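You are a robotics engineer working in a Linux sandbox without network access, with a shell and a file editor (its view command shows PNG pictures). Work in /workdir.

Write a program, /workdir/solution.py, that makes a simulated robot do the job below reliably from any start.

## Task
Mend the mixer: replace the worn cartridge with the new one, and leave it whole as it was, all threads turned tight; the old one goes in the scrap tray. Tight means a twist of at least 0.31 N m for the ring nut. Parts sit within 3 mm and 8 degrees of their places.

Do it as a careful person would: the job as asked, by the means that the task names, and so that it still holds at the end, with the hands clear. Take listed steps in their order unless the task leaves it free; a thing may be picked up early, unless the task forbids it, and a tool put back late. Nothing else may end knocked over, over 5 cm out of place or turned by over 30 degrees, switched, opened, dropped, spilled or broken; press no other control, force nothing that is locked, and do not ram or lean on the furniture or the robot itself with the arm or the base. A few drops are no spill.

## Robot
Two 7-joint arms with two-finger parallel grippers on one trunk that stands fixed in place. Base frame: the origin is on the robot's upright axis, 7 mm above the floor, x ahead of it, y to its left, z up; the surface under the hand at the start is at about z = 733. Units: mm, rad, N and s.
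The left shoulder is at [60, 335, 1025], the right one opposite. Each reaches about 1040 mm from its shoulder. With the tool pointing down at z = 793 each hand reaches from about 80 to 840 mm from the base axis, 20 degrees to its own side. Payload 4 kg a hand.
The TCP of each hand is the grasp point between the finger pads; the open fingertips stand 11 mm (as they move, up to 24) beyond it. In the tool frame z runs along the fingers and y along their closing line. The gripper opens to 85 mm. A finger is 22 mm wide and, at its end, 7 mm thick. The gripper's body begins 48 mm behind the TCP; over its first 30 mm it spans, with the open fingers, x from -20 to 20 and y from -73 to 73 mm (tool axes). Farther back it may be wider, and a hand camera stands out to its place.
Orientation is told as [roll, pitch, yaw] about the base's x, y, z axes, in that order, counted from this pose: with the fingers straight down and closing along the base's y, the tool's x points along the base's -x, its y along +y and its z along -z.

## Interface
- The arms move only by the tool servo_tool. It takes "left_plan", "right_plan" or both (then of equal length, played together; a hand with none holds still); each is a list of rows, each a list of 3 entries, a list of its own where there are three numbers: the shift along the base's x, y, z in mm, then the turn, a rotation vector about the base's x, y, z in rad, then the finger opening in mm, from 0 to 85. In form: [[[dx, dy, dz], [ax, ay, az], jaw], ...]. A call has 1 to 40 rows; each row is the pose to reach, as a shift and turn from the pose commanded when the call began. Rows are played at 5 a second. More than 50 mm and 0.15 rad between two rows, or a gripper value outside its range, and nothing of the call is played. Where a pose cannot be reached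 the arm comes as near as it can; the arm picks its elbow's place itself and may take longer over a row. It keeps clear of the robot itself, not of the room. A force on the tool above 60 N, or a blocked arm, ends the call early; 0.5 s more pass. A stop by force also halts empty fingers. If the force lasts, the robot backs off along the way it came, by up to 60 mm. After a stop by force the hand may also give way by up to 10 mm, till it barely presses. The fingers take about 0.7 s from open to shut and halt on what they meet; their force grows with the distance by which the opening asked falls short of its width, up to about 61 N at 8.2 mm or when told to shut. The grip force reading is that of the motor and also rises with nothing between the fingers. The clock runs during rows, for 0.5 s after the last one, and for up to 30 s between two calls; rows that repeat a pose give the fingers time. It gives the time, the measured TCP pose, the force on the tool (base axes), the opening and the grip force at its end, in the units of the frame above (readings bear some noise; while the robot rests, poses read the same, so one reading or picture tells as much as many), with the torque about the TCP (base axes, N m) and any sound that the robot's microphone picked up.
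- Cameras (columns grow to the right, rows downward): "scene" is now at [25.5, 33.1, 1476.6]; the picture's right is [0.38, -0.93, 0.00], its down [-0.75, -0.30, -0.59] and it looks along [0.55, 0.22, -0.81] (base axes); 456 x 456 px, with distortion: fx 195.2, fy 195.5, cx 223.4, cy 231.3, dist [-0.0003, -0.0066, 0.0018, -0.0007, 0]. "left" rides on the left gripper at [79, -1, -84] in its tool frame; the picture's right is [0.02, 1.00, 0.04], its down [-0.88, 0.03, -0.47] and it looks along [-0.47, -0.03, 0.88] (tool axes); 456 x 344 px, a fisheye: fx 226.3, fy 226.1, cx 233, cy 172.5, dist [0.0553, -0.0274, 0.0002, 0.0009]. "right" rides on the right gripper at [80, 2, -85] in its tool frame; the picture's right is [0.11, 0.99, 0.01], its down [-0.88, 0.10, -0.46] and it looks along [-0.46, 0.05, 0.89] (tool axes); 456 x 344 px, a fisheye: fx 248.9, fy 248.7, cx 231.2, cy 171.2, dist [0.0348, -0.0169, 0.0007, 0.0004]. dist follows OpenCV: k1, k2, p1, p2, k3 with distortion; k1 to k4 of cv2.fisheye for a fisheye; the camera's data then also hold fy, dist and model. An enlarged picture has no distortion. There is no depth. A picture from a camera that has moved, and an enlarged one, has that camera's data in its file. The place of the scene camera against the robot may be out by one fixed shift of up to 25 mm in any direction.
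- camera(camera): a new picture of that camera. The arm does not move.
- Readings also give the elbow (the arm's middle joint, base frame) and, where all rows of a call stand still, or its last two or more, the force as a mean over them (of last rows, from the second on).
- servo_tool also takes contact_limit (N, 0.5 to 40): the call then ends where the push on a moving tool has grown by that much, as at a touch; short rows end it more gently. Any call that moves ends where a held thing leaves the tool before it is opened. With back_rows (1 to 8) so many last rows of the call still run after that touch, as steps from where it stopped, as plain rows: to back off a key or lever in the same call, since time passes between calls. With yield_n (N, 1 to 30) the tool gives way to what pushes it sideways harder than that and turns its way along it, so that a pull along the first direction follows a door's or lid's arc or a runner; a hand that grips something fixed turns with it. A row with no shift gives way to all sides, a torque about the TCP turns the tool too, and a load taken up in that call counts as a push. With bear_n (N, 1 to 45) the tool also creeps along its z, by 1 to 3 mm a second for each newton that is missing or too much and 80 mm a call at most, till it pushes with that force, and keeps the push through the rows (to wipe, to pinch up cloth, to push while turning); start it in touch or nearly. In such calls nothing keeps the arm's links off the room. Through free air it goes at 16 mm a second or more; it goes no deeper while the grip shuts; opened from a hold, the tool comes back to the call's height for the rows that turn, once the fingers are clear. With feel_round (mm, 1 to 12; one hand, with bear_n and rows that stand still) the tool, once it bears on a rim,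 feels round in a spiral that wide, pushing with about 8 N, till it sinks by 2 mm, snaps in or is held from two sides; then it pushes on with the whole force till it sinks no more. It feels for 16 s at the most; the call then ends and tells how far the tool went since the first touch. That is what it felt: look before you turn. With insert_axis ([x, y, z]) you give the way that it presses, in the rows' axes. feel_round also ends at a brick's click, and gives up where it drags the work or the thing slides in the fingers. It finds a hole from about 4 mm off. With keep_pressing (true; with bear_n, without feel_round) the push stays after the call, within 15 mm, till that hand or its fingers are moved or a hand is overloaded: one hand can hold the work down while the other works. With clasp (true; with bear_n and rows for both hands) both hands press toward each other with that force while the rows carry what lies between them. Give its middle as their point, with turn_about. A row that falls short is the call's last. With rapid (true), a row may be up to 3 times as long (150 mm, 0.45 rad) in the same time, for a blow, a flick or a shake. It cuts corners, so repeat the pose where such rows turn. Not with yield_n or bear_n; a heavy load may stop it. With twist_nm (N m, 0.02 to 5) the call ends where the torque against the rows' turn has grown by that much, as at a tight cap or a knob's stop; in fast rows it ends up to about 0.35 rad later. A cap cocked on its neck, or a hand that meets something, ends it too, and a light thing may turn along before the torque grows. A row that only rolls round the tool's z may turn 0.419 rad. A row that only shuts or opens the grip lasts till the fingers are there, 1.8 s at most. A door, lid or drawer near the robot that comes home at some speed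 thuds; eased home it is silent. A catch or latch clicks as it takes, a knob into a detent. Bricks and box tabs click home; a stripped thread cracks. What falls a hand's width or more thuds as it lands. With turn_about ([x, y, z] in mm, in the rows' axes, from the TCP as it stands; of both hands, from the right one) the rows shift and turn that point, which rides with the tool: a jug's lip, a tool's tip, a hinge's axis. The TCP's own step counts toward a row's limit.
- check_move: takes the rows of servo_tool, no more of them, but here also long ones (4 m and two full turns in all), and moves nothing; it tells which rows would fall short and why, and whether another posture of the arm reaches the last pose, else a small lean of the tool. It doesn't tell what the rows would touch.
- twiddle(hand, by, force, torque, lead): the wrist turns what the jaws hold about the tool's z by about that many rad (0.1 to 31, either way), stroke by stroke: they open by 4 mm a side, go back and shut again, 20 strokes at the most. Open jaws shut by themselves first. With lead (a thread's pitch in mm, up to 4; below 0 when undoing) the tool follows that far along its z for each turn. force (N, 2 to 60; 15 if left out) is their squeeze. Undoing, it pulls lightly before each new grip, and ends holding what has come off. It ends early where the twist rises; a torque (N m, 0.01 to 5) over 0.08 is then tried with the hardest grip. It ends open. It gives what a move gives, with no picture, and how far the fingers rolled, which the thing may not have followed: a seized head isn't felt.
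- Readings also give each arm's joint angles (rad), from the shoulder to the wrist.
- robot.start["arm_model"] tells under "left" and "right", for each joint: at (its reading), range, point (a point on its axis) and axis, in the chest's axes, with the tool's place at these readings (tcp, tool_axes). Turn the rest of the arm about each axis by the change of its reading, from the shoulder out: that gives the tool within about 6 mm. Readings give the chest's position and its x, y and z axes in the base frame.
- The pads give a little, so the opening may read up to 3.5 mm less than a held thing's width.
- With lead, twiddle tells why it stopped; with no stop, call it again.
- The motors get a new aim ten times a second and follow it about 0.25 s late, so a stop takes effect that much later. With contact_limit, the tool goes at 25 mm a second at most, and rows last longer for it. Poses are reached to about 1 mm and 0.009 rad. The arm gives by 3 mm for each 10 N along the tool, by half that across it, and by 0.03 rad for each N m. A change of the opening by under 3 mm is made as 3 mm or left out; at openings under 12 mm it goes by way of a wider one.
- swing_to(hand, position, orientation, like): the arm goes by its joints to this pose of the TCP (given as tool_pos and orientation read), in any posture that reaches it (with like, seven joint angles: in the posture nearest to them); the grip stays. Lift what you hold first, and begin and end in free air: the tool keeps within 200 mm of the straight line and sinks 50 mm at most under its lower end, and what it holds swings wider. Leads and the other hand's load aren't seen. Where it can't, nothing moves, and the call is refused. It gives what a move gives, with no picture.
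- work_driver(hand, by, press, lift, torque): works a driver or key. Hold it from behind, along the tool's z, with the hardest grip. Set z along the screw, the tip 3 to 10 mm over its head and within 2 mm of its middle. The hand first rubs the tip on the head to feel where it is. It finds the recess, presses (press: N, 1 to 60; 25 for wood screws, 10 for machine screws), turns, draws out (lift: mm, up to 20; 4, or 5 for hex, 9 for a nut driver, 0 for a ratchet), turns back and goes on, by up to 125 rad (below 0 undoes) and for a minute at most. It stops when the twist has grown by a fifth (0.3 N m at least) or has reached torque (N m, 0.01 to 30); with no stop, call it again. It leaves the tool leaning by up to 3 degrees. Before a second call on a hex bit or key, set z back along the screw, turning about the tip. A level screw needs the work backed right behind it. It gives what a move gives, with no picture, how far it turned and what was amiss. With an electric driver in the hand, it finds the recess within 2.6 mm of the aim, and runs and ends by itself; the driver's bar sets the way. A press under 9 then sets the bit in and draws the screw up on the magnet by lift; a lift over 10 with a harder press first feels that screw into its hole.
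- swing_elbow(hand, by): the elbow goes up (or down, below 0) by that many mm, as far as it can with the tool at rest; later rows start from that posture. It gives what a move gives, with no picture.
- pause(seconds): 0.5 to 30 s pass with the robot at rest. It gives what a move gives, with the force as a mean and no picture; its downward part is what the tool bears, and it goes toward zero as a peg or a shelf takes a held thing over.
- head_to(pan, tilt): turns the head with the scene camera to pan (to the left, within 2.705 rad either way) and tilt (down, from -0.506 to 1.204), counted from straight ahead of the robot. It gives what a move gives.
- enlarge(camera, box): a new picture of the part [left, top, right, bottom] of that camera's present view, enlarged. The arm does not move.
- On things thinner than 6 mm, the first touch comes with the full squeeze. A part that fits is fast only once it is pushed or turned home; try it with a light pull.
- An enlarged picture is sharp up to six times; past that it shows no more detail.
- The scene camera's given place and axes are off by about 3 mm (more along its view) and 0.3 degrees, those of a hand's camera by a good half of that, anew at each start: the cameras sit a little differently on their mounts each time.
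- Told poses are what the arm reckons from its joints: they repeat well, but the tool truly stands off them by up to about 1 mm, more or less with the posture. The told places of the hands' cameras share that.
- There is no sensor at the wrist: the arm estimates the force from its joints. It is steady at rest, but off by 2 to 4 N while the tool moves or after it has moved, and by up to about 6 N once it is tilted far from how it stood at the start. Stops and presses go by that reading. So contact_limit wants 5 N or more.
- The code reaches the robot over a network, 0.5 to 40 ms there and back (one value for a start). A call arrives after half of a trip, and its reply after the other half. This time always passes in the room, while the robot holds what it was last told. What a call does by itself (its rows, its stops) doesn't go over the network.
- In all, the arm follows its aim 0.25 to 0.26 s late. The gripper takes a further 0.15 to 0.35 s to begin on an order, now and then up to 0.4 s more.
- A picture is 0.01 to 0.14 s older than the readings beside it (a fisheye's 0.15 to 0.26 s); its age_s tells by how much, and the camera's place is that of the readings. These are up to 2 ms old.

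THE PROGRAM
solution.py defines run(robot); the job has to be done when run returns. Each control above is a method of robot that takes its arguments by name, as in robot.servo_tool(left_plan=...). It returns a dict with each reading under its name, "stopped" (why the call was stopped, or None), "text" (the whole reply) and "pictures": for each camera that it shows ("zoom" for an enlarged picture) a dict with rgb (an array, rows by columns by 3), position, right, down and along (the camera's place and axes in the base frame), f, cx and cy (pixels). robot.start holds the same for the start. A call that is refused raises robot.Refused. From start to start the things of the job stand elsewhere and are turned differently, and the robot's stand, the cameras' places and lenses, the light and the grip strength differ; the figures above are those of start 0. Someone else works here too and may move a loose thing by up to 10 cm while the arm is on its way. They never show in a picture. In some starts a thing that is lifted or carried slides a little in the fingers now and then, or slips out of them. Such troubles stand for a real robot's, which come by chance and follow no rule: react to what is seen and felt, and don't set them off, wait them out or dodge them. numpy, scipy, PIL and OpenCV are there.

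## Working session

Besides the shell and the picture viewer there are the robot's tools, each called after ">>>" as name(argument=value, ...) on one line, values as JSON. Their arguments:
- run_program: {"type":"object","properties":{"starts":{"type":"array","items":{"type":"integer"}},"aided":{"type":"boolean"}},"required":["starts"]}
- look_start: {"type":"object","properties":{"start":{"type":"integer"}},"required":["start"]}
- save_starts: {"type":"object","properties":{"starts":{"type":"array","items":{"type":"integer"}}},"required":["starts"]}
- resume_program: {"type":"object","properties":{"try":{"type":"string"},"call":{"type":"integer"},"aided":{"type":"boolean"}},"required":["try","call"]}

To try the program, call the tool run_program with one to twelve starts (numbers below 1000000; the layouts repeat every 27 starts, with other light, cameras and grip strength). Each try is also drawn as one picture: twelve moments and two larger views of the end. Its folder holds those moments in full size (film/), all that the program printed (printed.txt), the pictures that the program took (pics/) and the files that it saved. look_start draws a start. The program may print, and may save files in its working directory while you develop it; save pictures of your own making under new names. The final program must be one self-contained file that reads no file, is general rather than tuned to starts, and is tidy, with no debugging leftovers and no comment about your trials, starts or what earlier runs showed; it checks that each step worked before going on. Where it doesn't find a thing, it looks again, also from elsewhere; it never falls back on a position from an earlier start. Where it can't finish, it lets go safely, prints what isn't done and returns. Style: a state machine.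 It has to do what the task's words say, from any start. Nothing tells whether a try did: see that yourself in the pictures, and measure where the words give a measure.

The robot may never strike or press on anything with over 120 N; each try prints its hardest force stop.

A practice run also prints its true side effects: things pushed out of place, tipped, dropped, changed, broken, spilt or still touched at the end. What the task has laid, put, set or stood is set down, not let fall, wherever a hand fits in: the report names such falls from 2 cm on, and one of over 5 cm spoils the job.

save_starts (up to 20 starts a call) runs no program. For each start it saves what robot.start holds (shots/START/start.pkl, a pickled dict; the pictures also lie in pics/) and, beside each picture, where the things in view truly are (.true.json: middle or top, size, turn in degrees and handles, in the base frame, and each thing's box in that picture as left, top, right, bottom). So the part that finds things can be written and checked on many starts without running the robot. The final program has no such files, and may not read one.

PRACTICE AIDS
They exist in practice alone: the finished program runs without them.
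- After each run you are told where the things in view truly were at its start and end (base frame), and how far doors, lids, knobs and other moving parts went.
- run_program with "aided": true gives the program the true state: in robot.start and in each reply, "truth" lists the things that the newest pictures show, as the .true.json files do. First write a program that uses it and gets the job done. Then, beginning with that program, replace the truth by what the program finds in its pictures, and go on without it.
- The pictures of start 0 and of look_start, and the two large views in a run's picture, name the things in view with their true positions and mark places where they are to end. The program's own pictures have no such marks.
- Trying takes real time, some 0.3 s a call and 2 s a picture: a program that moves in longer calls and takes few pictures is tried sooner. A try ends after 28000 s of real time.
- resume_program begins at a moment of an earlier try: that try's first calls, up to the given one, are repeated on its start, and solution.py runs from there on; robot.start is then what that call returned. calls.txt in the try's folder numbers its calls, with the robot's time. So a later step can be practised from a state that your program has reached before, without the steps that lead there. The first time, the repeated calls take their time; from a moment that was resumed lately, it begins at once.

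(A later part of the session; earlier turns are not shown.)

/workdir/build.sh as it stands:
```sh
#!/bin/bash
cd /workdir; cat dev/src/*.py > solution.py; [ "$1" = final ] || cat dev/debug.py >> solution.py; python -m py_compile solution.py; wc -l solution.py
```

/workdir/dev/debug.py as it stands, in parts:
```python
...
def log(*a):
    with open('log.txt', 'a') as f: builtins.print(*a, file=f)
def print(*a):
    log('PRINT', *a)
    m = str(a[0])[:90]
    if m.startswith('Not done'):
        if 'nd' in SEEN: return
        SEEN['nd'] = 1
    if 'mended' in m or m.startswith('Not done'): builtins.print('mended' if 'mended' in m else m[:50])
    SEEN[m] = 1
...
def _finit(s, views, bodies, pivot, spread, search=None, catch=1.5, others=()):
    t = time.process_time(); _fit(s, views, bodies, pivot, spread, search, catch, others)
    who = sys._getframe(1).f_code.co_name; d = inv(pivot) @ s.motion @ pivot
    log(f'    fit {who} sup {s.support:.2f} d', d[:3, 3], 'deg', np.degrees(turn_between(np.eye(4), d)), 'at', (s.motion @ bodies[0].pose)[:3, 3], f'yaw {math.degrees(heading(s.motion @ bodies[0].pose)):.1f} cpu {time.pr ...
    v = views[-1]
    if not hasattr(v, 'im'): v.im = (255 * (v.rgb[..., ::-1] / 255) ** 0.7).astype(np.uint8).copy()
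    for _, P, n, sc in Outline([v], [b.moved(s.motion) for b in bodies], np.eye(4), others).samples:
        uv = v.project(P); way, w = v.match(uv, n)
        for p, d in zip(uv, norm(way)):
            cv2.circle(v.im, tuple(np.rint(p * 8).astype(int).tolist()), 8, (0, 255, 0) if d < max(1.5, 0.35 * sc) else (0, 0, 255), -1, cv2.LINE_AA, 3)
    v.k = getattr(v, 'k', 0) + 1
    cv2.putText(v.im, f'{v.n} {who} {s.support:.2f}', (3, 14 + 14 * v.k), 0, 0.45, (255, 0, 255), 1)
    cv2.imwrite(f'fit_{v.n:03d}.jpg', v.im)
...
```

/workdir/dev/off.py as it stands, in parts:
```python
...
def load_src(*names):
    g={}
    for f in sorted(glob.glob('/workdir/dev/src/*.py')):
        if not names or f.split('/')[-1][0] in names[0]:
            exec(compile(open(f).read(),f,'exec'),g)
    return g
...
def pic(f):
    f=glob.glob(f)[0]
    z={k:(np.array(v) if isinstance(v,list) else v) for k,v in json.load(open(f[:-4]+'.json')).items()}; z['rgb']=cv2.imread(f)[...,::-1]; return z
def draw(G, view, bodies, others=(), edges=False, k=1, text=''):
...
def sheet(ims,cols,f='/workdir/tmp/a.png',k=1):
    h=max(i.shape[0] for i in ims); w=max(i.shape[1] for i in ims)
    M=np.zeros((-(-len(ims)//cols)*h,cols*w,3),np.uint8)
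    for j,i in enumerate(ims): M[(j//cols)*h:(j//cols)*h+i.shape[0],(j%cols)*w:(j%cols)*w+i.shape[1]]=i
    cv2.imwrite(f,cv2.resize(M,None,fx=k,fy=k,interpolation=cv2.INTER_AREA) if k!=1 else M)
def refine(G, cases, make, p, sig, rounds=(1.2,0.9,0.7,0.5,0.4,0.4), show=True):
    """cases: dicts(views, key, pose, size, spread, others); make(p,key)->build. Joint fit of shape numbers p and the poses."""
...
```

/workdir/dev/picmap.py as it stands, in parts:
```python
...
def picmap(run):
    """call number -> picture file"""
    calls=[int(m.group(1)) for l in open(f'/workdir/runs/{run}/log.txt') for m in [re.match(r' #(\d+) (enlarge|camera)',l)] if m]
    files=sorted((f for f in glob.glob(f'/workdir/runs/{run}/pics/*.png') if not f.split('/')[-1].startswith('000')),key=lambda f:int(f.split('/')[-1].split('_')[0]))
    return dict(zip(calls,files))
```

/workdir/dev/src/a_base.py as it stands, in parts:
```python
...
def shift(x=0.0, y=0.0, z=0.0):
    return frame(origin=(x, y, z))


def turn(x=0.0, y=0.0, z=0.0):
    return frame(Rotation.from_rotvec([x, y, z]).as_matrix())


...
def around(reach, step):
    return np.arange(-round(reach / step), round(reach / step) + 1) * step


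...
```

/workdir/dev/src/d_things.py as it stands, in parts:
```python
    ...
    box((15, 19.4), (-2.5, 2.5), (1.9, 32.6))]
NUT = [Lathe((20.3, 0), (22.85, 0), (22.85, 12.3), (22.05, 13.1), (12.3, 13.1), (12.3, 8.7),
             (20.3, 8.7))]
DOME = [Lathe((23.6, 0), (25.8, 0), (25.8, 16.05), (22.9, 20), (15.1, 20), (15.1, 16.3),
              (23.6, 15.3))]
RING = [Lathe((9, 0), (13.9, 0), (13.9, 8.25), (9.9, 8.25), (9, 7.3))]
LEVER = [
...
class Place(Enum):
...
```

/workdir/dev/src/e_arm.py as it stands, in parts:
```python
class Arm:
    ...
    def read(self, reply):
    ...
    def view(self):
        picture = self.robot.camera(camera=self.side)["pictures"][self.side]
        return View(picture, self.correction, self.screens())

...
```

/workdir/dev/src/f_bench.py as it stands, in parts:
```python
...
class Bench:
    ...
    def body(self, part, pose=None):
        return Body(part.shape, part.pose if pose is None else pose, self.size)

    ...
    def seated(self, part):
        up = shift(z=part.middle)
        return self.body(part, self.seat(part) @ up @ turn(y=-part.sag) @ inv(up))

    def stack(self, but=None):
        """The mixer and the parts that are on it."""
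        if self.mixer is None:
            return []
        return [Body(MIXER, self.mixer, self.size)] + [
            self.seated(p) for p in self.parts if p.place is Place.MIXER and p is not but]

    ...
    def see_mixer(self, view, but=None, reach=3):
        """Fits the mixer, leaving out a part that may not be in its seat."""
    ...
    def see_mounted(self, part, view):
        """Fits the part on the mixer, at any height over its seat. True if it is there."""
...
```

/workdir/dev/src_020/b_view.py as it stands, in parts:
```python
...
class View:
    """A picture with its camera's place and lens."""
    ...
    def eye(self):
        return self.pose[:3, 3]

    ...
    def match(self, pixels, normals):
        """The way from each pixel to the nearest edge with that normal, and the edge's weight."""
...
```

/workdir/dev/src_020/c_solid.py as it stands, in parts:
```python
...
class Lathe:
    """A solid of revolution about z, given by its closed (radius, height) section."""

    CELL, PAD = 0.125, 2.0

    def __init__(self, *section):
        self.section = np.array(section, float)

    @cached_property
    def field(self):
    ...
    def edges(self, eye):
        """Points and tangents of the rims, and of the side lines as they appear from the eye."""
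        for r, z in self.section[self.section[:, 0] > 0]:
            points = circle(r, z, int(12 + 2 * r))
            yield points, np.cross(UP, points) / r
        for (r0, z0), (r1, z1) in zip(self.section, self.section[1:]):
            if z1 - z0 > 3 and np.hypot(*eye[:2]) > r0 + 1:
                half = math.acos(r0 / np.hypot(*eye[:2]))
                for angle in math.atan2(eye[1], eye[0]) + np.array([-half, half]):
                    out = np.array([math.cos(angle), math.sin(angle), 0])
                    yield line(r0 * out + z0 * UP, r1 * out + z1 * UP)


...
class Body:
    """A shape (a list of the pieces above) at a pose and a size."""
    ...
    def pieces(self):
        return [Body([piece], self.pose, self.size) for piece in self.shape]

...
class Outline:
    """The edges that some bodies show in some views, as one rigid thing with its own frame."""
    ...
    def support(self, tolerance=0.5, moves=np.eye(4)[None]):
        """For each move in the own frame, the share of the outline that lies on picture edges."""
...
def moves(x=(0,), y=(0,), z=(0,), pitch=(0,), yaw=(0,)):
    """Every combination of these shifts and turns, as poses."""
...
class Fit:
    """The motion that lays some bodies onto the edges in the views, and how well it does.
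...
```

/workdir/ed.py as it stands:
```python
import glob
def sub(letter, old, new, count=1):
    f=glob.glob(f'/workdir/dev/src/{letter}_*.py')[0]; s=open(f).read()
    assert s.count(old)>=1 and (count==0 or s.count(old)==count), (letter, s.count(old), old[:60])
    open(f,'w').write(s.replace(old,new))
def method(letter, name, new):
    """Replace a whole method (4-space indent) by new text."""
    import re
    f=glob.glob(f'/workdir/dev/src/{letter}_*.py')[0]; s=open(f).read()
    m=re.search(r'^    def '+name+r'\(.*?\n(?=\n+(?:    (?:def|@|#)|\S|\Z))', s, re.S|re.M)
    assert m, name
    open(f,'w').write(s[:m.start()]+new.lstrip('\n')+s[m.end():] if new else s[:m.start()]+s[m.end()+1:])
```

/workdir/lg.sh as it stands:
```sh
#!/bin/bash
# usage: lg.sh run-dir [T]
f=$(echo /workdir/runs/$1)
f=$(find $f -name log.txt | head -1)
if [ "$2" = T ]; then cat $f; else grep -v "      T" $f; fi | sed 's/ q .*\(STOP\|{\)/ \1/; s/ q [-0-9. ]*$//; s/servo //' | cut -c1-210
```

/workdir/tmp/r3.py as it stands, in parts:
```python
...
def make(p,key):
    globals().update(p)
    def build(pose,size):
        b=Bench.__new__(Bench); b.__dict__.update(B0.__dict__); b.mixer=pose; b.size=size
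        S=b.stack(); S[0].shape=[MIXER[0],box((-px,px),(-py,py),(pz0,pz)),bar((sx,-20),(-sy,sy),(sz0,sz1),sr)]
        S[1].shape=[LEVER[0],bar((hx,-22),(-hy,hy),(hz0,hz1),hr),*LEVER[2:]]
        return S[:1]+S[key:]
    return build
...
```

View /workdir/tmp/a.png

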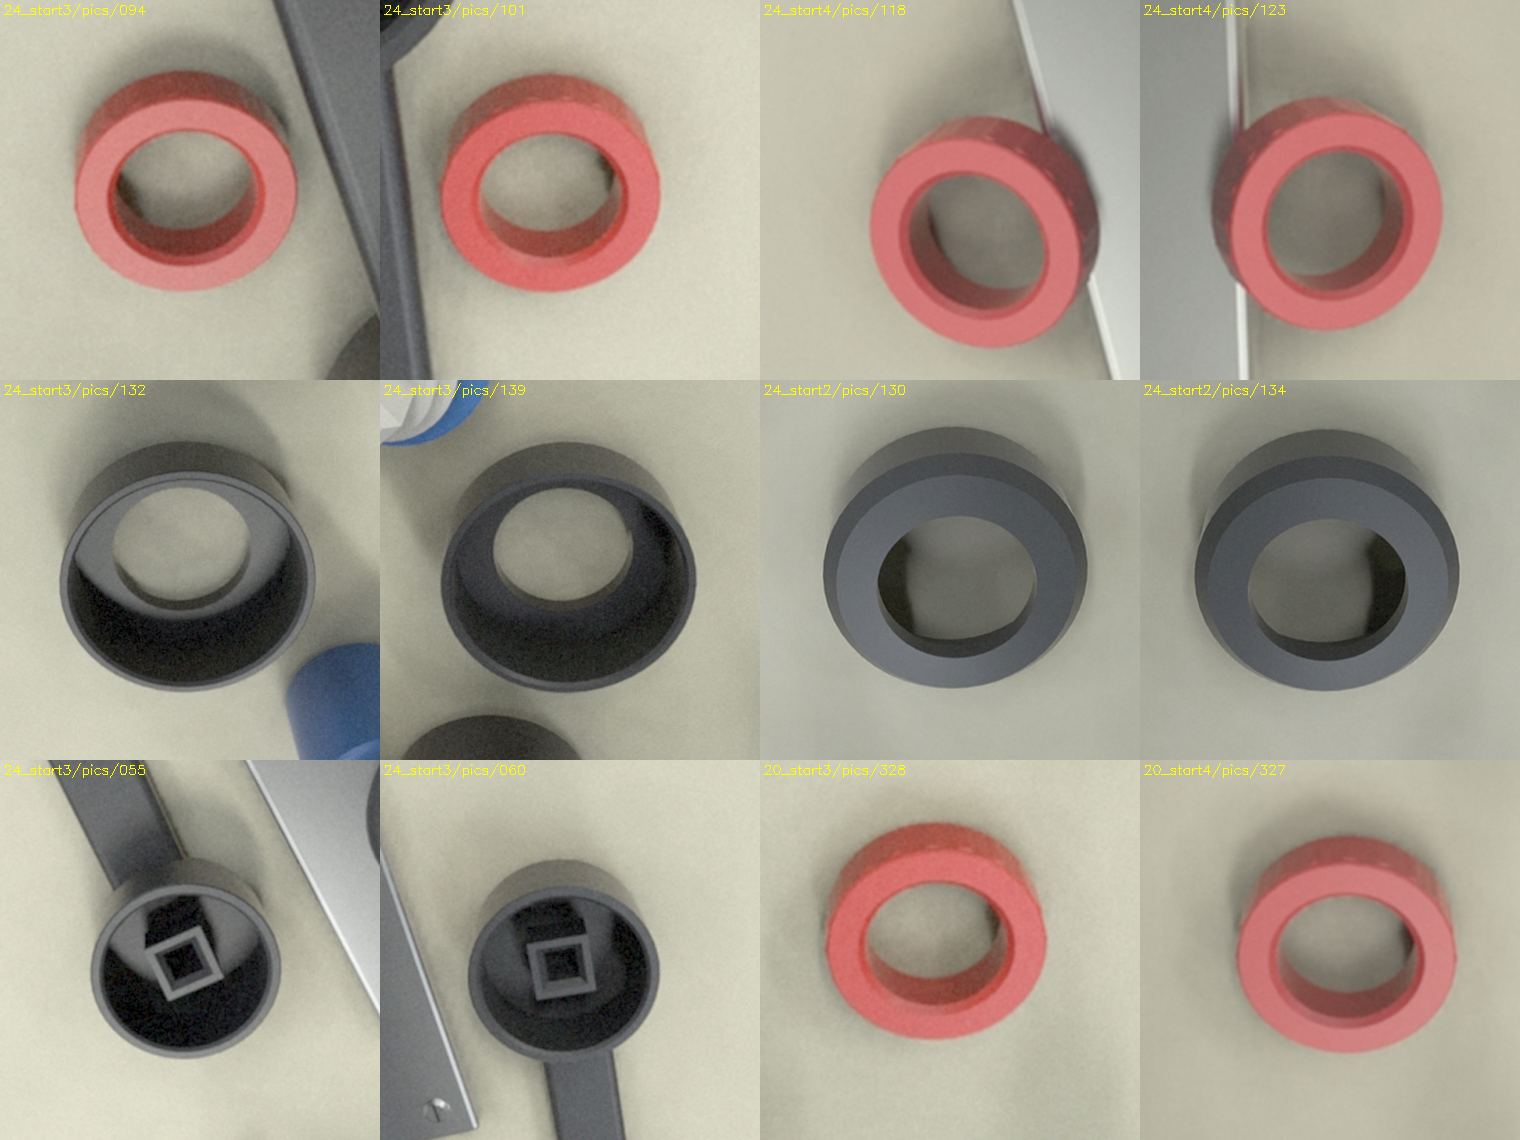

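```bash
cd /workdir && cat > dev/cases.py <<'E'
import sys,re; sys.path.insert(0,'/workdir/dev')
from off import *; from picmap import picmap
ATTR={'lever':'lever','stop ring':'ring','dome cover':'dome','ring nut':'nut','worn cartridge':'worn','new cartridge':'new'}
def state_at(G,run,call):
    """bench as far as the log tells it"""
    b=G['Bench'](); T={}
    for l in open(f'/workdir/runs/{run}/log.txt'):
        m=re.match(r' +fit see_mixer.* at \[(.*?)\] yaw (\S+)',l)
        if m: b.mixer=G['upright'](list(map(float,m.group(1).split())),np.radians(float(m.group(2))))
        m=re.match(r' +T scrap tray \[(.*?)\] (\S+)',l)
        if m: T=(list(map(float,m.group(1).split(','))),float(m.group(2)))
        m=re.match(r'== (\w+) (.*) call (\d+).*size (\S+) level (\S+)',l)
        if m:
            b.size,b.level=float(m.group(4)),float(m.group(5)); part=getattr(b,ATTR[m.group(2)])
            if m.group(1)=='lift': part.place=G['Place'].UNKNOWN
            if m.group(1)=='let_go': part.place=G['Place'].MIXER
            if int(m.group(3))>=call: break
    if T: b.tray=G['Body'](G['tray_shape'](142,110),G['upright']((*T[0][:2],b.level),np.radians(T[1])))
    return b,part
def views_after(G,run,call,n):
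    pm=picmap(run); return [G['View'](pic(pm[k])) for k in [k for k in pm if k>call][:n]]
def aim(view,z):
    d=view.pose[:3,2]; return view.eye+d*(z-view.eye[2])/d[2]
E
cat > dev/t_under.py <<'E'
from cases import *
G=load_src('abcdef'); globals().update(G)
def cases(lst,shape_of):
    out=[]
    for run,call,n in lst:
        b,part=state_at(G,run,call)
        for v in views_after(G,run,call,n):
            spot=aim(v,b.level+part.middle)
            pivot=shift(*spot); pose=pivot@turn(y=math.pi)@shift(z=-part.middle*b.size)
            f=Fit([v],b.body(part,pose).pieces()[:1],pivot,[3,3,2,0,0,0],moves(around(9,1),around(9,1)),2)
            print(run,call,part.name,round(f.support,2),end='; ')
            out.append(dict(views=[v],key=0,pose=f.motion@pose,size=b.size,spread=[3,3,1.5,0.002,0.002,0]))
    return out
ims=[]
for lst,sec,p in [
 ([('020_start5',222,1),('024_start6',175,2),('024_start4',190,2)], lambda p:[(p['ri']+p['c'],0),(22.85-p['o'],0),(22.85,p['o']),(22.85,12.3),(22.05,13.1),(12.3,13.1),(12.3,p['h']),(p['ri'],p['h']),(p['ri'],p['c'])], dict(ri=20.3,c=0.8,o=0.8,h=9.0)),
 ([('024_start3',103,2),('024_start1',107,2)], lambda p:[(p['ri'],0),(25.8,0),(25.8,16.05),(22.9,20),(15.1,20),(15.1,p['h']),(p['ri'],p['h2'])], dict(ri=23.6,h=16.3,h2=16)),
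 ([('024_start1',40,2),('024_start3',39,2),('024_start4',38,2)], lambda p:[(p['ri'],0),(25.7,0),(25.7,27.3),(22.95,30.6),(0,30.6),(0,p['h']),(p['ri'],p['h'])], dict(ri=23,h=26.5))]:
    C=cases(lst,None); make=lambda p,k:(lambda pose,size,L=Lathe(*sec(p)):[Body([L],pose,size)])
    refine(G,C,make,p,{},rounds=(1.5,1.2,0.9,0.7,0.5,0.4,0.4))
    print([round(Outline(c['views'],make(p,0)(c['pose'],c['size']),np.eye(4)).support()[0],2) for c in C])
    for c in C[:3]+C[-1:]: ims.append(draw(G,c['views'][0],make(p,0)(c['pose'],c['size']))[60:-60,60:-60])
sheet(ims,4)
E
cd dev && python t_under.py | sed 's/np.float64//g'
```

```text
020_start5 222 ring nut 0.23; 024_start6 175 ring nut 0.06; 024_start6 175 ring nut 0.09; 024_start4 190 ring nut 0.35; 024_start4 190 ring nut 0.37; Traceback (most recent call last):
  File "/workdir/dev/t_under.py", line 20, in <module>
    refine(G,C,make,p,{},rounds=(1.5,1.2,0.9,0.7,0.5,0.4,0.4))
    ~~~~~~^^^^^^^^^^^^^^^^^^^^^^^^^^^^^^^^^^^^^^^^^^^^^^^^^^^^
  File "/workdir/dev/off.py", line 53, in refine
    J[o+j]=((v.project(G['apply'](c['pose']@G['step_pose'](st),P*(1+st[6])))-uv)*n).sum(1)*1e4*sp[j]
                                            ~~~~~~~~~~~~~~^^^^
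  File "/workdir/dev/src/c_solid.py", line 194, in step_pose
    return shift(*step[:3]) @ turn(*step[3:])
                              ~~~~^^^^^^^^^^^
TypeError: turn() takes from 0 to 3 positional arguments but 4 were given
```

View /workdir/tmp/a.png

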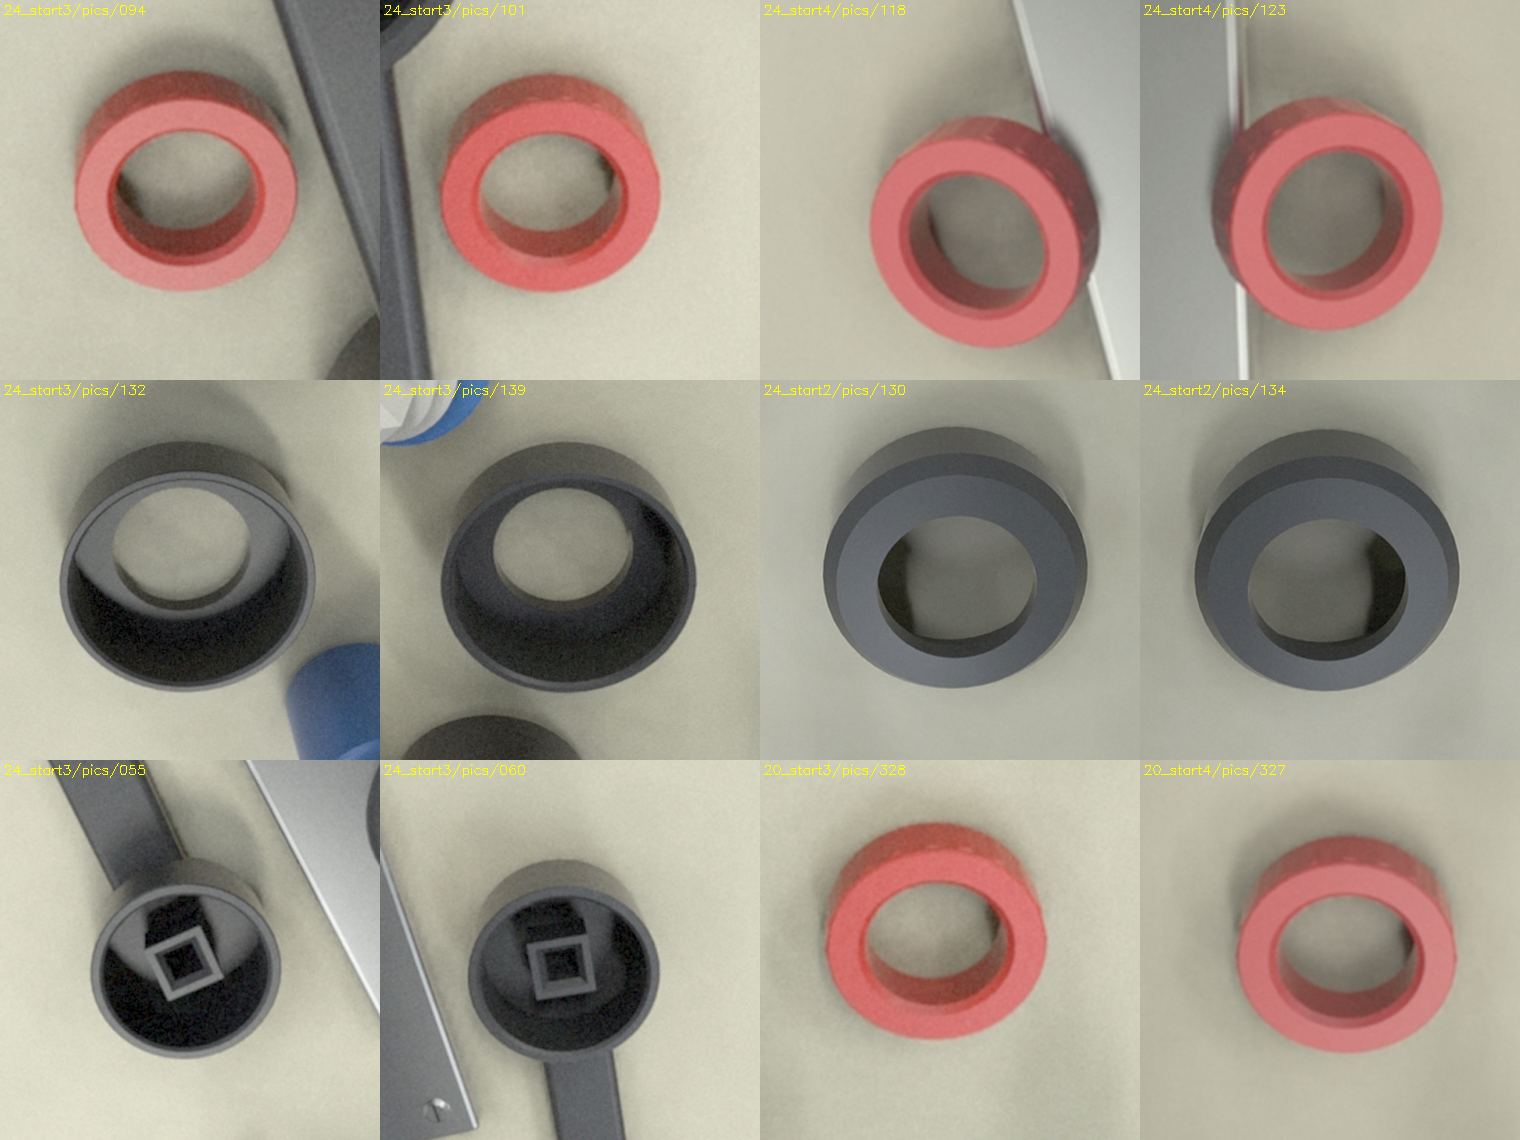

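```bash
cd /workdir/dev && sed -i "s/G\['step_pose'\](st)/G['step_pose'](st[:6])/g" off.py && python - <<'E'
s=open('cases.py').read()
s=s.replace("d=view.pose[:3,2];","d=view.pose[:3,:3]@np.append((view.size/2-view.centre)/view.focal,1);")
open('cases.py','w').write(s)
E
sed -i 's/moves(around(9,1),around(9,1))/moves(around(24,1),around(24,1))/' t_under.py; python t_under.py | sed 's/np.float64//g'; ../lg.sh 024_start6 | sed -n '/== inspect ring nut call 175/,/== choose/p' | grep -v "fit see_st"
```

```text
020_start5 222 ring nut 0.67; 024_start6 175 ring nut 0.58; 024_start6 175 ring nut 0.56; 024_start4 190 ring nut 0.56; 024_start4 190 ring nut 0.57; {'ri': (20.39, 0.02), 'c': (0.96, 0.02), 'o': (0.29, 0.02), 'h': (10.32, 0.08)}
[(0.68), (0.68), (0.7), (0.72), (0.69)]
024_start3 103 dome cover 0.53; 024_start3 103 dome cover 0.52; 024_start1 107 dome cover 0.63; 024_start1 107 dome cover 0.62; {'ri': (23.3, 0.03), 'h': (15.78, 0.09), 'h2': (15.35, 0.29)}
[(0.57), (0.55), (0.7), (0.7)]
024_start1 40 lever 0.54; 024_start1 40 lever 0.61; 024_start3 39 lever 0.58; 024_start3 39 lever 0.57; 024_start4 38 lever 0.51; 024_start4 38 lever 0.56; {'ri': (22.98, 0.03), 'h': (24.61, 0.39)}
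[(0.57), (0.63), (0.58), (0.61), (0.51), (0.6)]
== inspect ring nut call 175 t 359.6 cpu 90 size 1.0238 level 732.5
 #177 r t370.7 18x[-17.9 -8.4 0.0|-0.00 0.00 1.54|85]  -> 555.4 -153.0 1072.6 | 0.002 0.000 -2.902 F 0.1 -0.2 0.6 Tz 0.03 gap 85.2
 #178 r t374.8 18x[-17.9 -8.3 -0.1|0.00 0.00 1.54|85]  -> 537.5 -160.8 1072.7 | 0.000 -0.002 -1.356 F 0.8 1.0 0.6 Tz -0.06 gap 85.2
 #179 r t377.6 11x[-0.1 -0.2 -244.4|0.00 0.00 -0.00|85]  -> 536.7 -161.8 828.0 | -0.002 0.003 -1.360 F -0.2 0.1 2.3 Tz 0.06 gap 85.2
 #180 enlarge
 #182 r t381.5 17x[0.2 0.2 0.1|-0.00 -0.00 -1.44|85]  -> 537.1 -161.5 828.4 | -0.002 0.000 -2.798 F 0.4 0.4 0.2 Tz -0.11 gap 85.2
 #183 r t385.4 17x[0.2 0.2 -0.1|-0.00 0.00 -1.44|85]  -> 537.6 -160.8 828.3 | -0.002 0.000 2.044 F 0.2 -0.4 -0.1 Tz 0.02 gap 85.2
 #184 enlarge
    fit attempt sup 0.59 d [0.08 1.12 2.9 ] deg [ 2.45 -0.12 -0.06] at [ 537.48 -159.75  735.43] yaw -0.1 cpu 0.2
    fit attempt sup 0.54 d [-0.38  0.78 -1.08] deg [-2.04 -2.56 -1.58] at [ 537.3  -160.62  731.45] yaw -1.6 cpu 0.2
    fit attempt sup 0.60 d [0.02 1.2  1.13] deg [ 0.9   0.62 -0.33] at [ 537.48 -160.07  747.06] yaw -0.3 cpu 0.2
    fit attempt sup 0.58 d [-0.1   0.46  0.01] deg [-1.47 -1.56 -0.54] at [ 537.1  -160.53  745.93] yaw -0.6 cpu 0.2
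    fit attempt sup 0.07 d [-10.3   -1.84   0.54] deg [ 0.36 -1.29 -2.53] at [ 533.63 -161.56  756.61] yaw -167.5 cpu 0.2
    fit attempt sup 0.13 d [-4.88 -6.31  0.64] deg [ 0.1  -0.37 -0.39] at [ 538.99 -165.78  756.6 ] yaw -165.4 cpu 0.2
    fit attempt sup 0.09 d [ 8.72 -2.81  0.18] deg [-0.32  0.56 -1.4 ] at [ 552.   -160.76  756.01] yaw -151.4 cpu 0.2
    fit attempt sup 0.10 d [-7.56 -8.88 -0.05] deg [-0.29  0.5  -1.86] at [ 535.74 -166.88  755.8 ] yaw -151.9 cpu 0.2
    fit attempt sup 0.13 d [-2.12 -7.05  0.51] deg [-0.02  0.04  2.4 ] at [ 539.81 -163.28  756.42] yaw -132.6 cpu 0.2
    fit attempt sup 0.12 d [-10.24  -9.25   0.27] deg [-0.17  0.18 -0.69] at [ 531.95 -165.73  756.15] yaw -135.7 cpu 0.2
    fit attempt sup 0.09 d [-3.42  8.52 -0.23] deg [ 0.27 -0.16 -0.01] at [ 537.32 -146.84  755.72] yaw -120.0 cpu 0.2
    fit attempt sup 0.09 d [ 6.47 -9.15  0.46] deg [ 0.32 -0.19  0.72] at [ 547.13 -164.47  756.41] yaw -119.3 cpu 0.2
    fit attempt sup 0.14 d [ 0.45  1.41 -0.66] deg [ 1.17 -0.31  2.12] at [ 539.33 -153.22  755.39] yaw -102.9 cpu 0.2
    fit attempt sup 0.15 d [ 7.13 -6.95  0.39] deg [-1.09  0.28  1.49] at [ 546.08 -161.59  756.17] yaw -103.5 cpu 0.2
    fit attempt sup 0.18 d [0.91 4.92 0.46] deg [0.81 0.01 0.87] at [ 538.2  -149.53  756.46] yaw -89.1 cpu 0.2
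    fit attempt sup 0.12 d [ 6.86 -9.18  0.76] deg [-2.09  0.01  3.31] at [ 543.86 -163.65  756.42] yaw -86.7 cpu 0.2
    fit attempt sup 0.18 d [ 0.85  5.4  -0.32] deg [ 0.09  0.03 -1.74] at [ 536.7  -149.23  755.6 ] yaw -76.7 cpu 0.2
    fit attempt sup 0.18 d [ 4.53 -3.01 -0.77] deg [-0.07 -0.02  0.99] at [ 540.07 -157.72  755.14] yaw -74.0 cpu 0.2
    fit attempt sup 0.17 d [-1.55  3.18 -2.86] deg [ 1.19  0.69 -1.86] at [ 532.67 -152.07  753.21] yaw -61.9 cpu 0.2
    fit attempt sup 0.21 d [ 4.02 -2.26 -1.82] deg [ 0.25  0.15 -2.19] at [ 538.28 -157.49  754.13] yaw -62.2 cpu 0.2
    fit attempt sup 0.12 d [-7.77  9.32  0.34] deg [-0.16 -0.18  1.35] at [ 524.77 -147.21  756.22] yaw -43.6 cpu 0.2
    fit attempt sup 0.16 d [ 6.71 -9.22 -0.78] deg [-0.73 -0.73  0.68] at [ 539.3  -165.69  755.01] yaw -44.3 cpu 0.2
    fit attempt sup 0.16 d [ 0.89  9.38 -0.53] deg [ 0.37  0.65 -2.  ] at [ 532.59 -148.23  755.47] yaw -32.0 cpu 0.2
    fit attempt sup 0.19 d [-0.22 -8.13 -0.15] deg [-0.45 -0.8  -1.66] at [ 531.46 -165.77  755.65] yaw -31.7 cpu 0.2
    fit attempt sup 0.13 d [ 4.83  9.85 -0.26] deg [ 0.17  0.65 -1.4 ] at [ 535.78 -149.42  755.73] yaw -16.4 cpu 0.2
    fit attempt sup 0.14 d [ 3.45 -8.89 -0.07] deg [ 0.04  0.15 -1.94] at [ 534.42 -168.09  755.86] yaw -16.9 cpu 0.1
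    fit attempt sup 0.10 d [ 8.28  9.38 -0.68] deg [-0.   -0.07 -2.57] at [ 538.97 -151.48  755.22] yaw -2.6 cpu 0.2
    fit attempt sup 0.12 d [-9.79  7.45 -1.43] deg [ 0.01 -0.5   2.98] at [ 520.9  -154.06  754.42] yaw 3.0 cpu 0.2
    fit attempt sup 0.08 d [-9.62 -1.59  0.3 ] deg [-0.12  0.4   2.3 ] at [ 521.36 -164.75  756.26] yaw 17.3 cpu 0.2
    fit attempt sup 0.12 d [ 6.07  2.98 -0.05] deg [-0.15  0.53  1.69] at [ 537.03 -160.11  755.93] yaw 16.7 cpu 0.2
    fit attempt sup 0.13 d [6.39 2.98 0.07] deg [-0.09  0.15 -2.06] at [ 537.85 -161.32  756.01] yaw 27.9 cpu 0.2
    fit attempt sup 0.09 d [8.73 8.31 0.89] deg [-0.09  0.16  1.57] at [ 540.4  -156.36  756.83] yaw 31.6 cpu 0.2
    fit attempt sup 0.10 d [ 8.59  9.63 -0.02] deg [ 0.87 -0.9   2.93] at [ 541.49 -156.51  755.75] yaw 47.9 cpu 0.2
    fit attempt sup 0.08 d [-9.72 -8.79  0.21] deg [-0.19  0.2  -0.06] at [ 522.92 -174.69  756.16] yaw 44.9 cpu 0.2
    fit attempt sup 0.10 d [-9.95 -8.82 -0.22] deg [ 0.03 -0.02 -0.55] at [ 524.03 -175.76  755.69] yaw 59.4 cpu 0.2
    fit attempt sup 0.13 d [ 6.2  -9.18  0.49] deg [-0.3   0.17 -0.7 ] at [ 540.16 -176.11  756.44] yaw 59.3 cpu 0.2
    fit attempt sup 0.11 d [-2.93  9.04 -1.49] deg [ 0.08  0.01 -2.92] at [ 532.4  -158.5   754.41] yaw 72.1 cpu 0.2
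    fit attempt sup 0.12 d [ 7.26 -6.26  0.34] deg [-0.18  0.05  1.17] at [ 543.04 -173.93  756.28] yaw 76.2 cpu 0.2
    fit attempt sup 0.13 d [-3.42  5.69  0.14] deg [-0.13  0.    0.98] at [ 534.08 -162.17  756.07] yaw 91.0 cpu 0.2
    fit attempt sup 0.15 d [ 5.04 -2.78 -0.88] deg [-2.54 -0.01  0.42] at [ 542.48 -170.64  755.33] yaw 90.4 cpu 0.2
    fit attempt sup 0.18 d [ 0.31  6.78 -1.59] deg [1.41 0.36 2.56] at [ 539.72 -160.77  754.15] yaw 107.6 cpu 0.2
    fit attempt sup 0.19 d [ 6.39 -8.39 -0.78] deg [-0.76 -0.19  1.42] at [ 545.67 -175.98  755.22] yaw 106.4 cpu 0.2
    fit attempt sup 0.19 d [ 0.36  7.73 -0.01] deg [ 2.85  1.66 -4.  ] at [ 540.68 -159.45  755.52] yaw 116.0 cpu 0.2
    fit attempt sup 0.21 d [ 3.65 -1.67 -2.25] deg [0.21 0.12 0.36] at [ 544.43 -168.62  753.64] yaw 120.4 cpu 0.2
    fit attempt sup 0.13 d [ 7.29  1.22 -0.3 ] deg [ 0.88  0.87 -1.3 ] at [ 549.31 -164.78  755.47] yaw 133.7 cpu 0.2
    fit attempt sup 0.16 d [ 3.39 -2.27 -0.72] deg [ 0.12  0.14 -2.67] at [ 545.29 -168.39  755.17] yaw 132.3 cpu 0.2
    fit attempt sup 0.14 d [-9.01 10.3   0.51] deg [-0.59 -1.03 -1.67] at [ 534.08 -154.38  756.56] yaw 148.3 cpu 0.2
    fit attempt sup 0.18 d [ 0.17 -6.55 -0.81] deg [-1.06 -1.9  -3.74] at [ 543.13 -171.43  755.36] yaw 146.3 cpu 0.2
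    fit attempt sup 0.10 d [-9.46  9.54 -0.36] deg [ 0.34  1.3  -3.31] at [ 534.29 -153.73  755.4 ] yaw 161.7 cpu 0.2
    fit attempt sup 0.12 d [ 3.22 -7.75 -0.77] deg [-0.14 -0.5   0.28] at [ 547.1  -170.62  755.21] yaw 165.3 cpu 0.2
    fit attempt sup 0.12 d [-6.17 -0.12  0.01] deg [-0.01 -0.73  1.07] at [ 537.92 -161.15  756.01] yaw -178.9 cpu 0.2
    fit attempt sup 0.15 d [-9.46  7.15 -0.87] deg [0.01 0.4  2.16] at [ 534.63 -153.76  754.99] yaw -177.8 cpu 0.2
== choose ring nut call 184 t 385.4 cpu 101 size 1.0238 level 732.5
```

View /workdir/tmp/a.png

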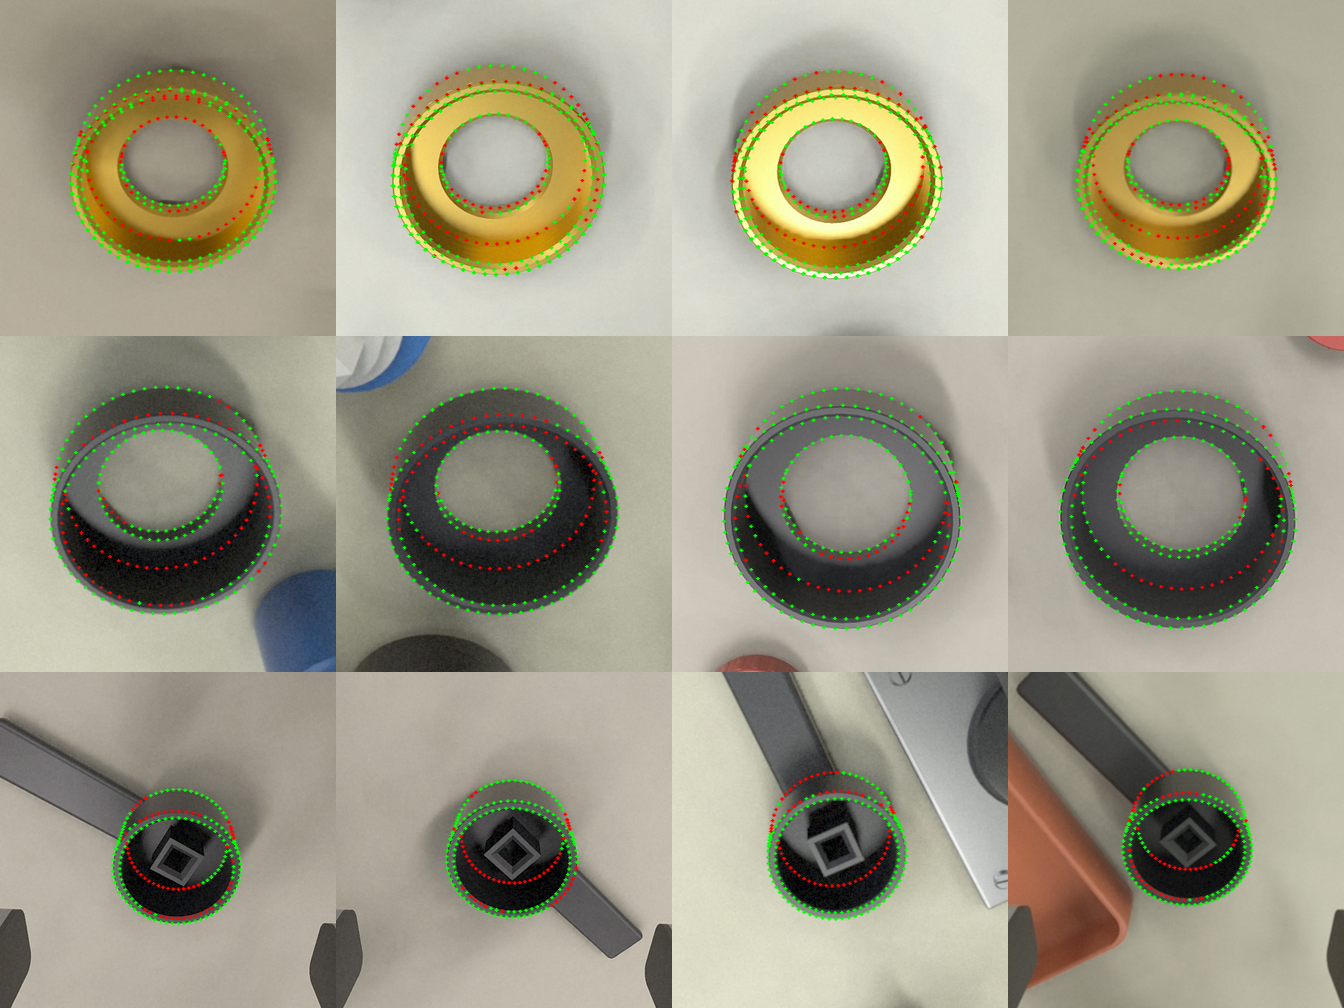

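```bash
cd /workdir && python - <<'E'
from ed import *
sub('c','''given by its closed (radius, height) section."""''','''given by its (radius, height) section.

    The section's last corner lies on the axis or deep inside, and shows no rim.
    """''')
sub('c','for r, z in self.section[self.section[:, 0] > 0]:','for r, z in filter(first, self.section[:-1]):')
sub('d','RING = [Lathe((9, 0), (13.9, 0), (13.9, 8.25), (9.9, 8.25), (9, 7.3))]','RING = [Lathe((9.9, 0), (13.9, 0), (13.9, 8.25), (9.9, 8.25), (9, 7.3), (9, 0.9), (9.9, 0))]')
s=open('dev/debug.py').read()
s=s.replace("    who = sys._getframe(1).f_code.co_name;","    if sys._getframe(1).f_code.co_name in ('attempt', '<genexpr>'): return\n    who = sys._getframe(1).f_code.co_name;")
open('dev/debug.py','w').write(s)
E
cat > dev/t_under.py <<'E'
from cases import *
G=load_src('abcdef'); globals().update(G)
def cases(lst,tip):
    out=[]
    for run,call,n in lst:
        b,part=state_at(G,run,call)
        for v in views_after(G,run,call,n):
            spot=aim(v,b.level+part.middle)
            pivot=shift(*spot); pose=pivot@turn(y=tip)@shift(z=-part.middle*b.size)
            f=Fit([v],b.body(part,pose).pieces()[:1],pivot,[3,3,2,0,0,0],moves(around(14,1),around(14,1)),2)
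            if f.support>0.4: out.append(dict(views=[v],key=0,pose=f.motion@pose,size=b.size,spread=[3,3,1.5,0.002,0.002,0]))
    return out
def ups(name):
    for s in (0,3,4,6,10,11,12,13):
        run=f'020_start{s}'; yield run,int(re.search(rf'== pick_up {name} call (\d+)',open(f'/workdir/runs/{run}/log.txt').read()).group(1)),1
ims=[]
for name,lst,sec,p in [
 ('ring nut',[('020_start5',222,1),('024_start6',175,2),('024_start4',190,2)], lambda p:[(p['ri'],p['c']),(p['ri']+p['c'],0),(p['R']-p['o'],0),(p['R'],p['o']),(p['R'],p['H']-p['t']),(p['R']-p['t'],p['H']),(p['r'],p['H']),(p['r2'],p['h']),(p['ri'],p['h'])], dict(ri=20.4,c=0.9,o=0.3,h=10.0,R=22.85,H=13.6,t=0.8,r=12.3,r2=12.3)),
 ('dome cover',[('024_start3',103,2),('024_start1',107,2)], lambda p:[(p['ri'],0),(p['R'],0),(p['R'],p['s']),(p['rt'],p['H']),(p['r'],p['H']),(p['r'],p['h']),(p['ri'],15.5)], dict(ri=23.3,h=16.3,R=25.8,s=16.05,rt=22.9,H=20.3,r=15.1))]:
    C=cases(lst,math.pi)+cases(ups(name),0); make=lambda p,k:(lambda pose,size,L=Lathe(*sec(p)):[Body([L],pose,size)])
    refine(G,C,make,p,{},rounds=(2,1.5,1.5,1.2,1.2,0.9,0.7,0.5,0.4,0.4))
    print([round(Outline(c['views'],make(p,0)(c['pose'],c['size']),np.eye(4)).support()[0],2) for c in C])
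    for c in [C[1],C[3],C[-4],C[-1]]: ims.append(draw(G,c['views'][0],make(p,0)(c['pose'],c['size']),k=1.4)[130:-130,130:-130])
sheet(ims,4)
E
cd dev && python t_under.py | sed 's/np.float64//g'
```

```text
{'ri': (20.05, 0.05), 'c': (0.97, 0.02), 'o': (-0.14, 0.02), 'h': (10.66, 0.07), 'R': (22.09, 0.06), 'H': (15.11, 0.07), 't': (0.04, 0.01), 'r': (12.26, 0.03), 'r2': (12.24, 0.04)}
[(0.65), (0.78), (0.84), (0.81), (0.8), (0.83), (0.82), (0.85), (0.83), (0.83), (0.81), (0.77), (0.83)]
{'ri': (24.16, 0.06), 'h': (16.26, 0.08), 'R': (25.75, 0.07), 's': (16.3, 0.07), 'rt': (22.93, 0.06), 'H': (20.83, 0.07), 'r': (15.24, 0.04)}
[(0.77), (0.66), (0.82), (0.82), (0.71), (0.65), (0.74), (0.77), (0.69), (0.77), (0.69), (0.76)]
```

View /workdir/tmp/a.png

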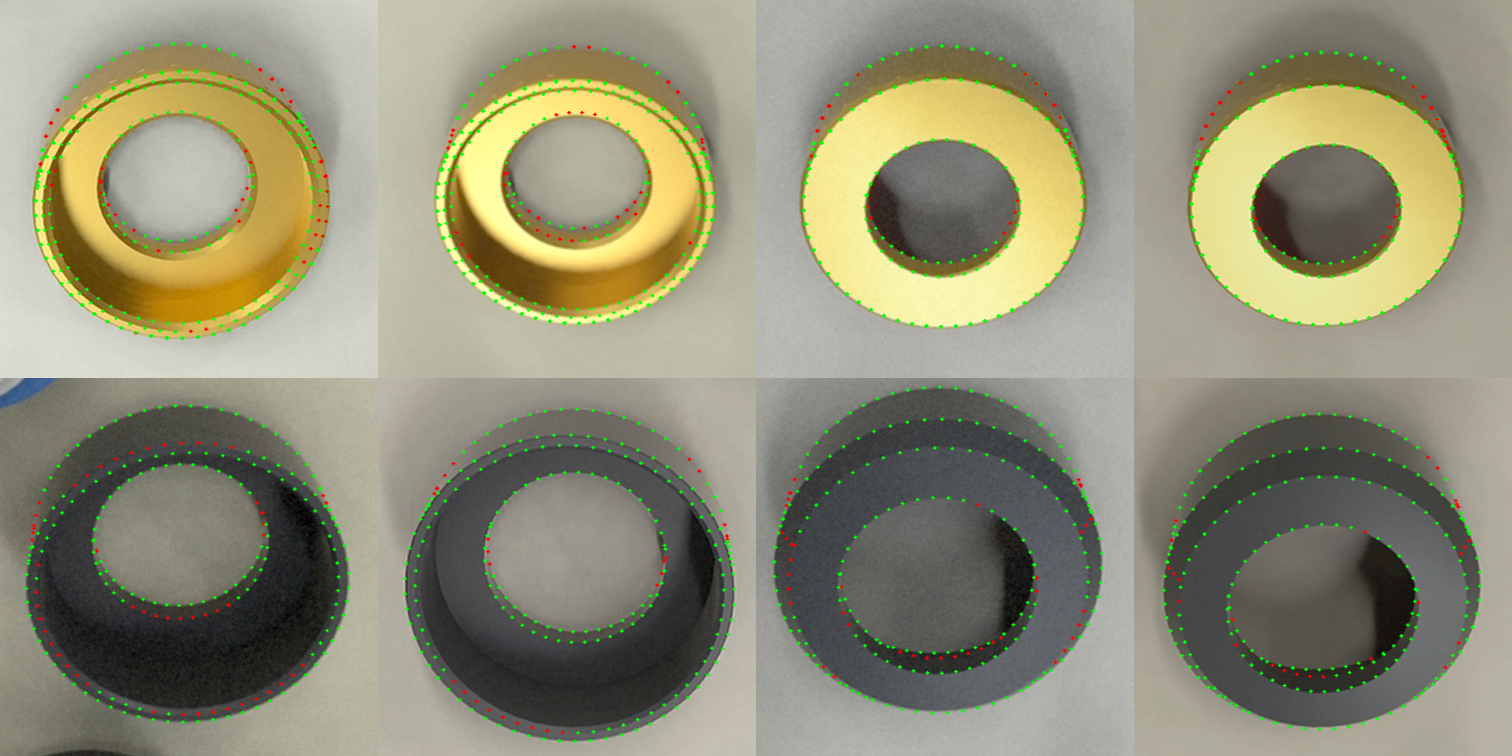

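```bash
cd /workdir && python - <<'E'
from ed import *
sub('d','''NUT = [Lathe((20.3, 0), (22.85, 0), (22.85, 12.3), (22.05, 13.1), (12.3, 13.1), (12.3, 8.7),
             (20.3, 8.7))]
DOME = [Lathe((23.6, 0), (25.8, 0), (25.8, 16.05), (22.9, 20), (15.1, 20), (15.1, 16.3),
              (23.6, 15.3))]''','''NUT = [Lathe((20.05, 1), (21, 0), (22.25, 0), (22.8, 1), (22.15, 14.2), (12.25, 14.2),
             (12.25, 9.8), (20.05, 9.8))]
DOME = [Lathe((24.15, 0), (25.75, 0), (25.75, 16.3), (22.9, 20.8), (15.2, 20.8), (15.2, 16.3),
              (24.15, 15.5))]''')
E
cat > dev/t_seat.py <<'E'
from cases import *
G=load_src('abcdef'); globals().update(G)
for st in ('take_off','let_go'):
  for name in ('ring nut','dome cover','stop ring','lever'):
    r=[]
    for s in (0,3,4,6,8,10,11,12,13):
        run=f'020_start{s}'; c=int(re.search(rf'== {st} {name} call (\d+)',open(f'/workdir/runs/{run}/log.txt').read()).group(1))
        b,part=state_at(G,run,c); part=getattr(b,ATTR[name]); part.place=Place.MIXER; v=views_after(G,run,c,1)[0]
        ok=b.see_mounted(part,v); r.append((part.pose[2,3]-b.seated(part).pose[2,3] if ok else np.nan, Outline([v],[b.body(part)],np.eye(4),b.stack(but=part)).support()[0] if ok else 0))
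    r=np.array(r); print(st,name,r[:,0].round(1),round(np.nanmean(r[:,0]),2),r[:,1])
E
cd dev; python t_seat.py
```

```text
take_off ring nut [ 0.8  0.9  0.7 -0.9  0.8  0.6  0.7  0.8  0.6] 0.55 [0.67 0.66 0.75 0.75 0.71 0.69 0.72 0.69 0.72]
take_off dome cover [ 0.   0.4  0.5 -0.1  0.5  0.1  0.3  0.2  0.3] 0.23 [0.56 0.51 0.62 0.61 0.59 0.52 0.57 0.54 0.66]
take_off stop ring [ 0.2  0.3  0.3  0.2  0.7  0.2 -0.8  1.6  0.1] 0.33 [0.68 0.65 0.66 0.64 0.68 0.66 0.65 0.66 0.68]
take_off lever [ 1.   2.8  2.4 -2.   1.   1.4  1.1  1.3  2.4] 1.27 [0.71 0.67 0.77 0.77 0.79 0.7  0.81 0.76 0.81]
let_go ring nut [0.4 0.3 1.3 0.1 0.2 1.  1.  0.9 0.1] 0.59 [0.54 0.64 0.65 0.58 0.62 0.73 0.59 0.61 0.62]
let_go dome cover [ 0.1  1.2  0.6 -0.1  2.3  0.3  1.7  1.4  0.3] 0.87 [0.58 0.48 0.61 0.63 0.6  0.52 0.62 0.54 0.67]
let_go stop ring [ 0.2 -0.7  0.9 -0.2  0.1 -0.7 -0.4 -0.2  0.6] -0.04 [0.58 0.56 0.61 0.61 0.6  0.58 0.66 0.6  0.6 ]
let_go lever [ 1.5  1.7  1.5  0.6  2.3  0.5  0.9 -0.2  1. ] 1.1 [0.71 0.68 0.76 0.79 0.79 0.72 0.81 0.75 0.79]
```

```bash
cd /workdir/dev && cat > t_hue.py <<'E'
from cases import *
G=load_src('abcdef'); globals().update(G)
for s in (0,1,2,3,4,5,6,8,10,11,12,13):
    run=f'020_start{s}'; txt=open(f'/workdir/runs/{run}/log.txt').read(); out=[]
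    def med(v,col):
        m=ndimage.binary_erosion(col(*v.tones),iterations=2); r,g,b=(t[m] for t in v.tones)
        return np.percentile(b/g,[10,50,90]),np.percentile(r/g,[50]) 
    c=int(re.search(r'== park stop ring call (\d+)',txt).group(1)); v=views_after(G,run,c,2)[1]; out+=['ring',*med(v,is_red)]
    c=int(re.search(r'== scrap worn cartridge call (\d+)',txt).group(1)); pm=picmap(run)
    v=View(pic([f for k,f in pm.items() if k>c and 'zoom' not in f][0])); out+=['tray',*med(v,is_red)]
    print(s,*out)
E
python t_hue.py
```

```text
0 ring [1.18 1.36 1.4 ] [2.76] tray [0.65 0.81 0.87] [1.9]
1 ring [0.91 1.02 1.05] [2.29] tray [0.77 0.9  0.97] [2.15]
2 ring [0.87 1.   1.05] [2.3] tray [1.03 1.03 1.04] [2.07]
3 ring [0.93 1.11 1.15] [2.75] tray [0.62 0.74 0.81] [2.]
4 ring [1.05 1.18 1.19] [2.27] tray [0.71 0.83 0.86] [1.89]
5 ring [0.94 1.02 1.06] [2.89] tray [0.67 0.8  0.87] [2.01]
6 ring [0.96 1.11 1.13] [2.46] tray [0.65 0.79 0.84] [1.88]
8 ring [0.83 0.98 1.01] [2.25] tray [0.86 0.95 0.99] [2.1]
10 ring [0.79 0.89 0.94] [2.21] tray [0.57 0.68 0.74] [2.04]
11 ring [1.05 1.19 1.21] [2.36] tray [0.74 0.87 0.92] [1.99]
12 ring [1.14 1.31 1.34] [2.58] tray [0.51 0.74 0.77] [1.77]
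13 ring [0.98 1.12 1.13] [2.21] tray [0.53 0.72 0.76] [1.78]
```

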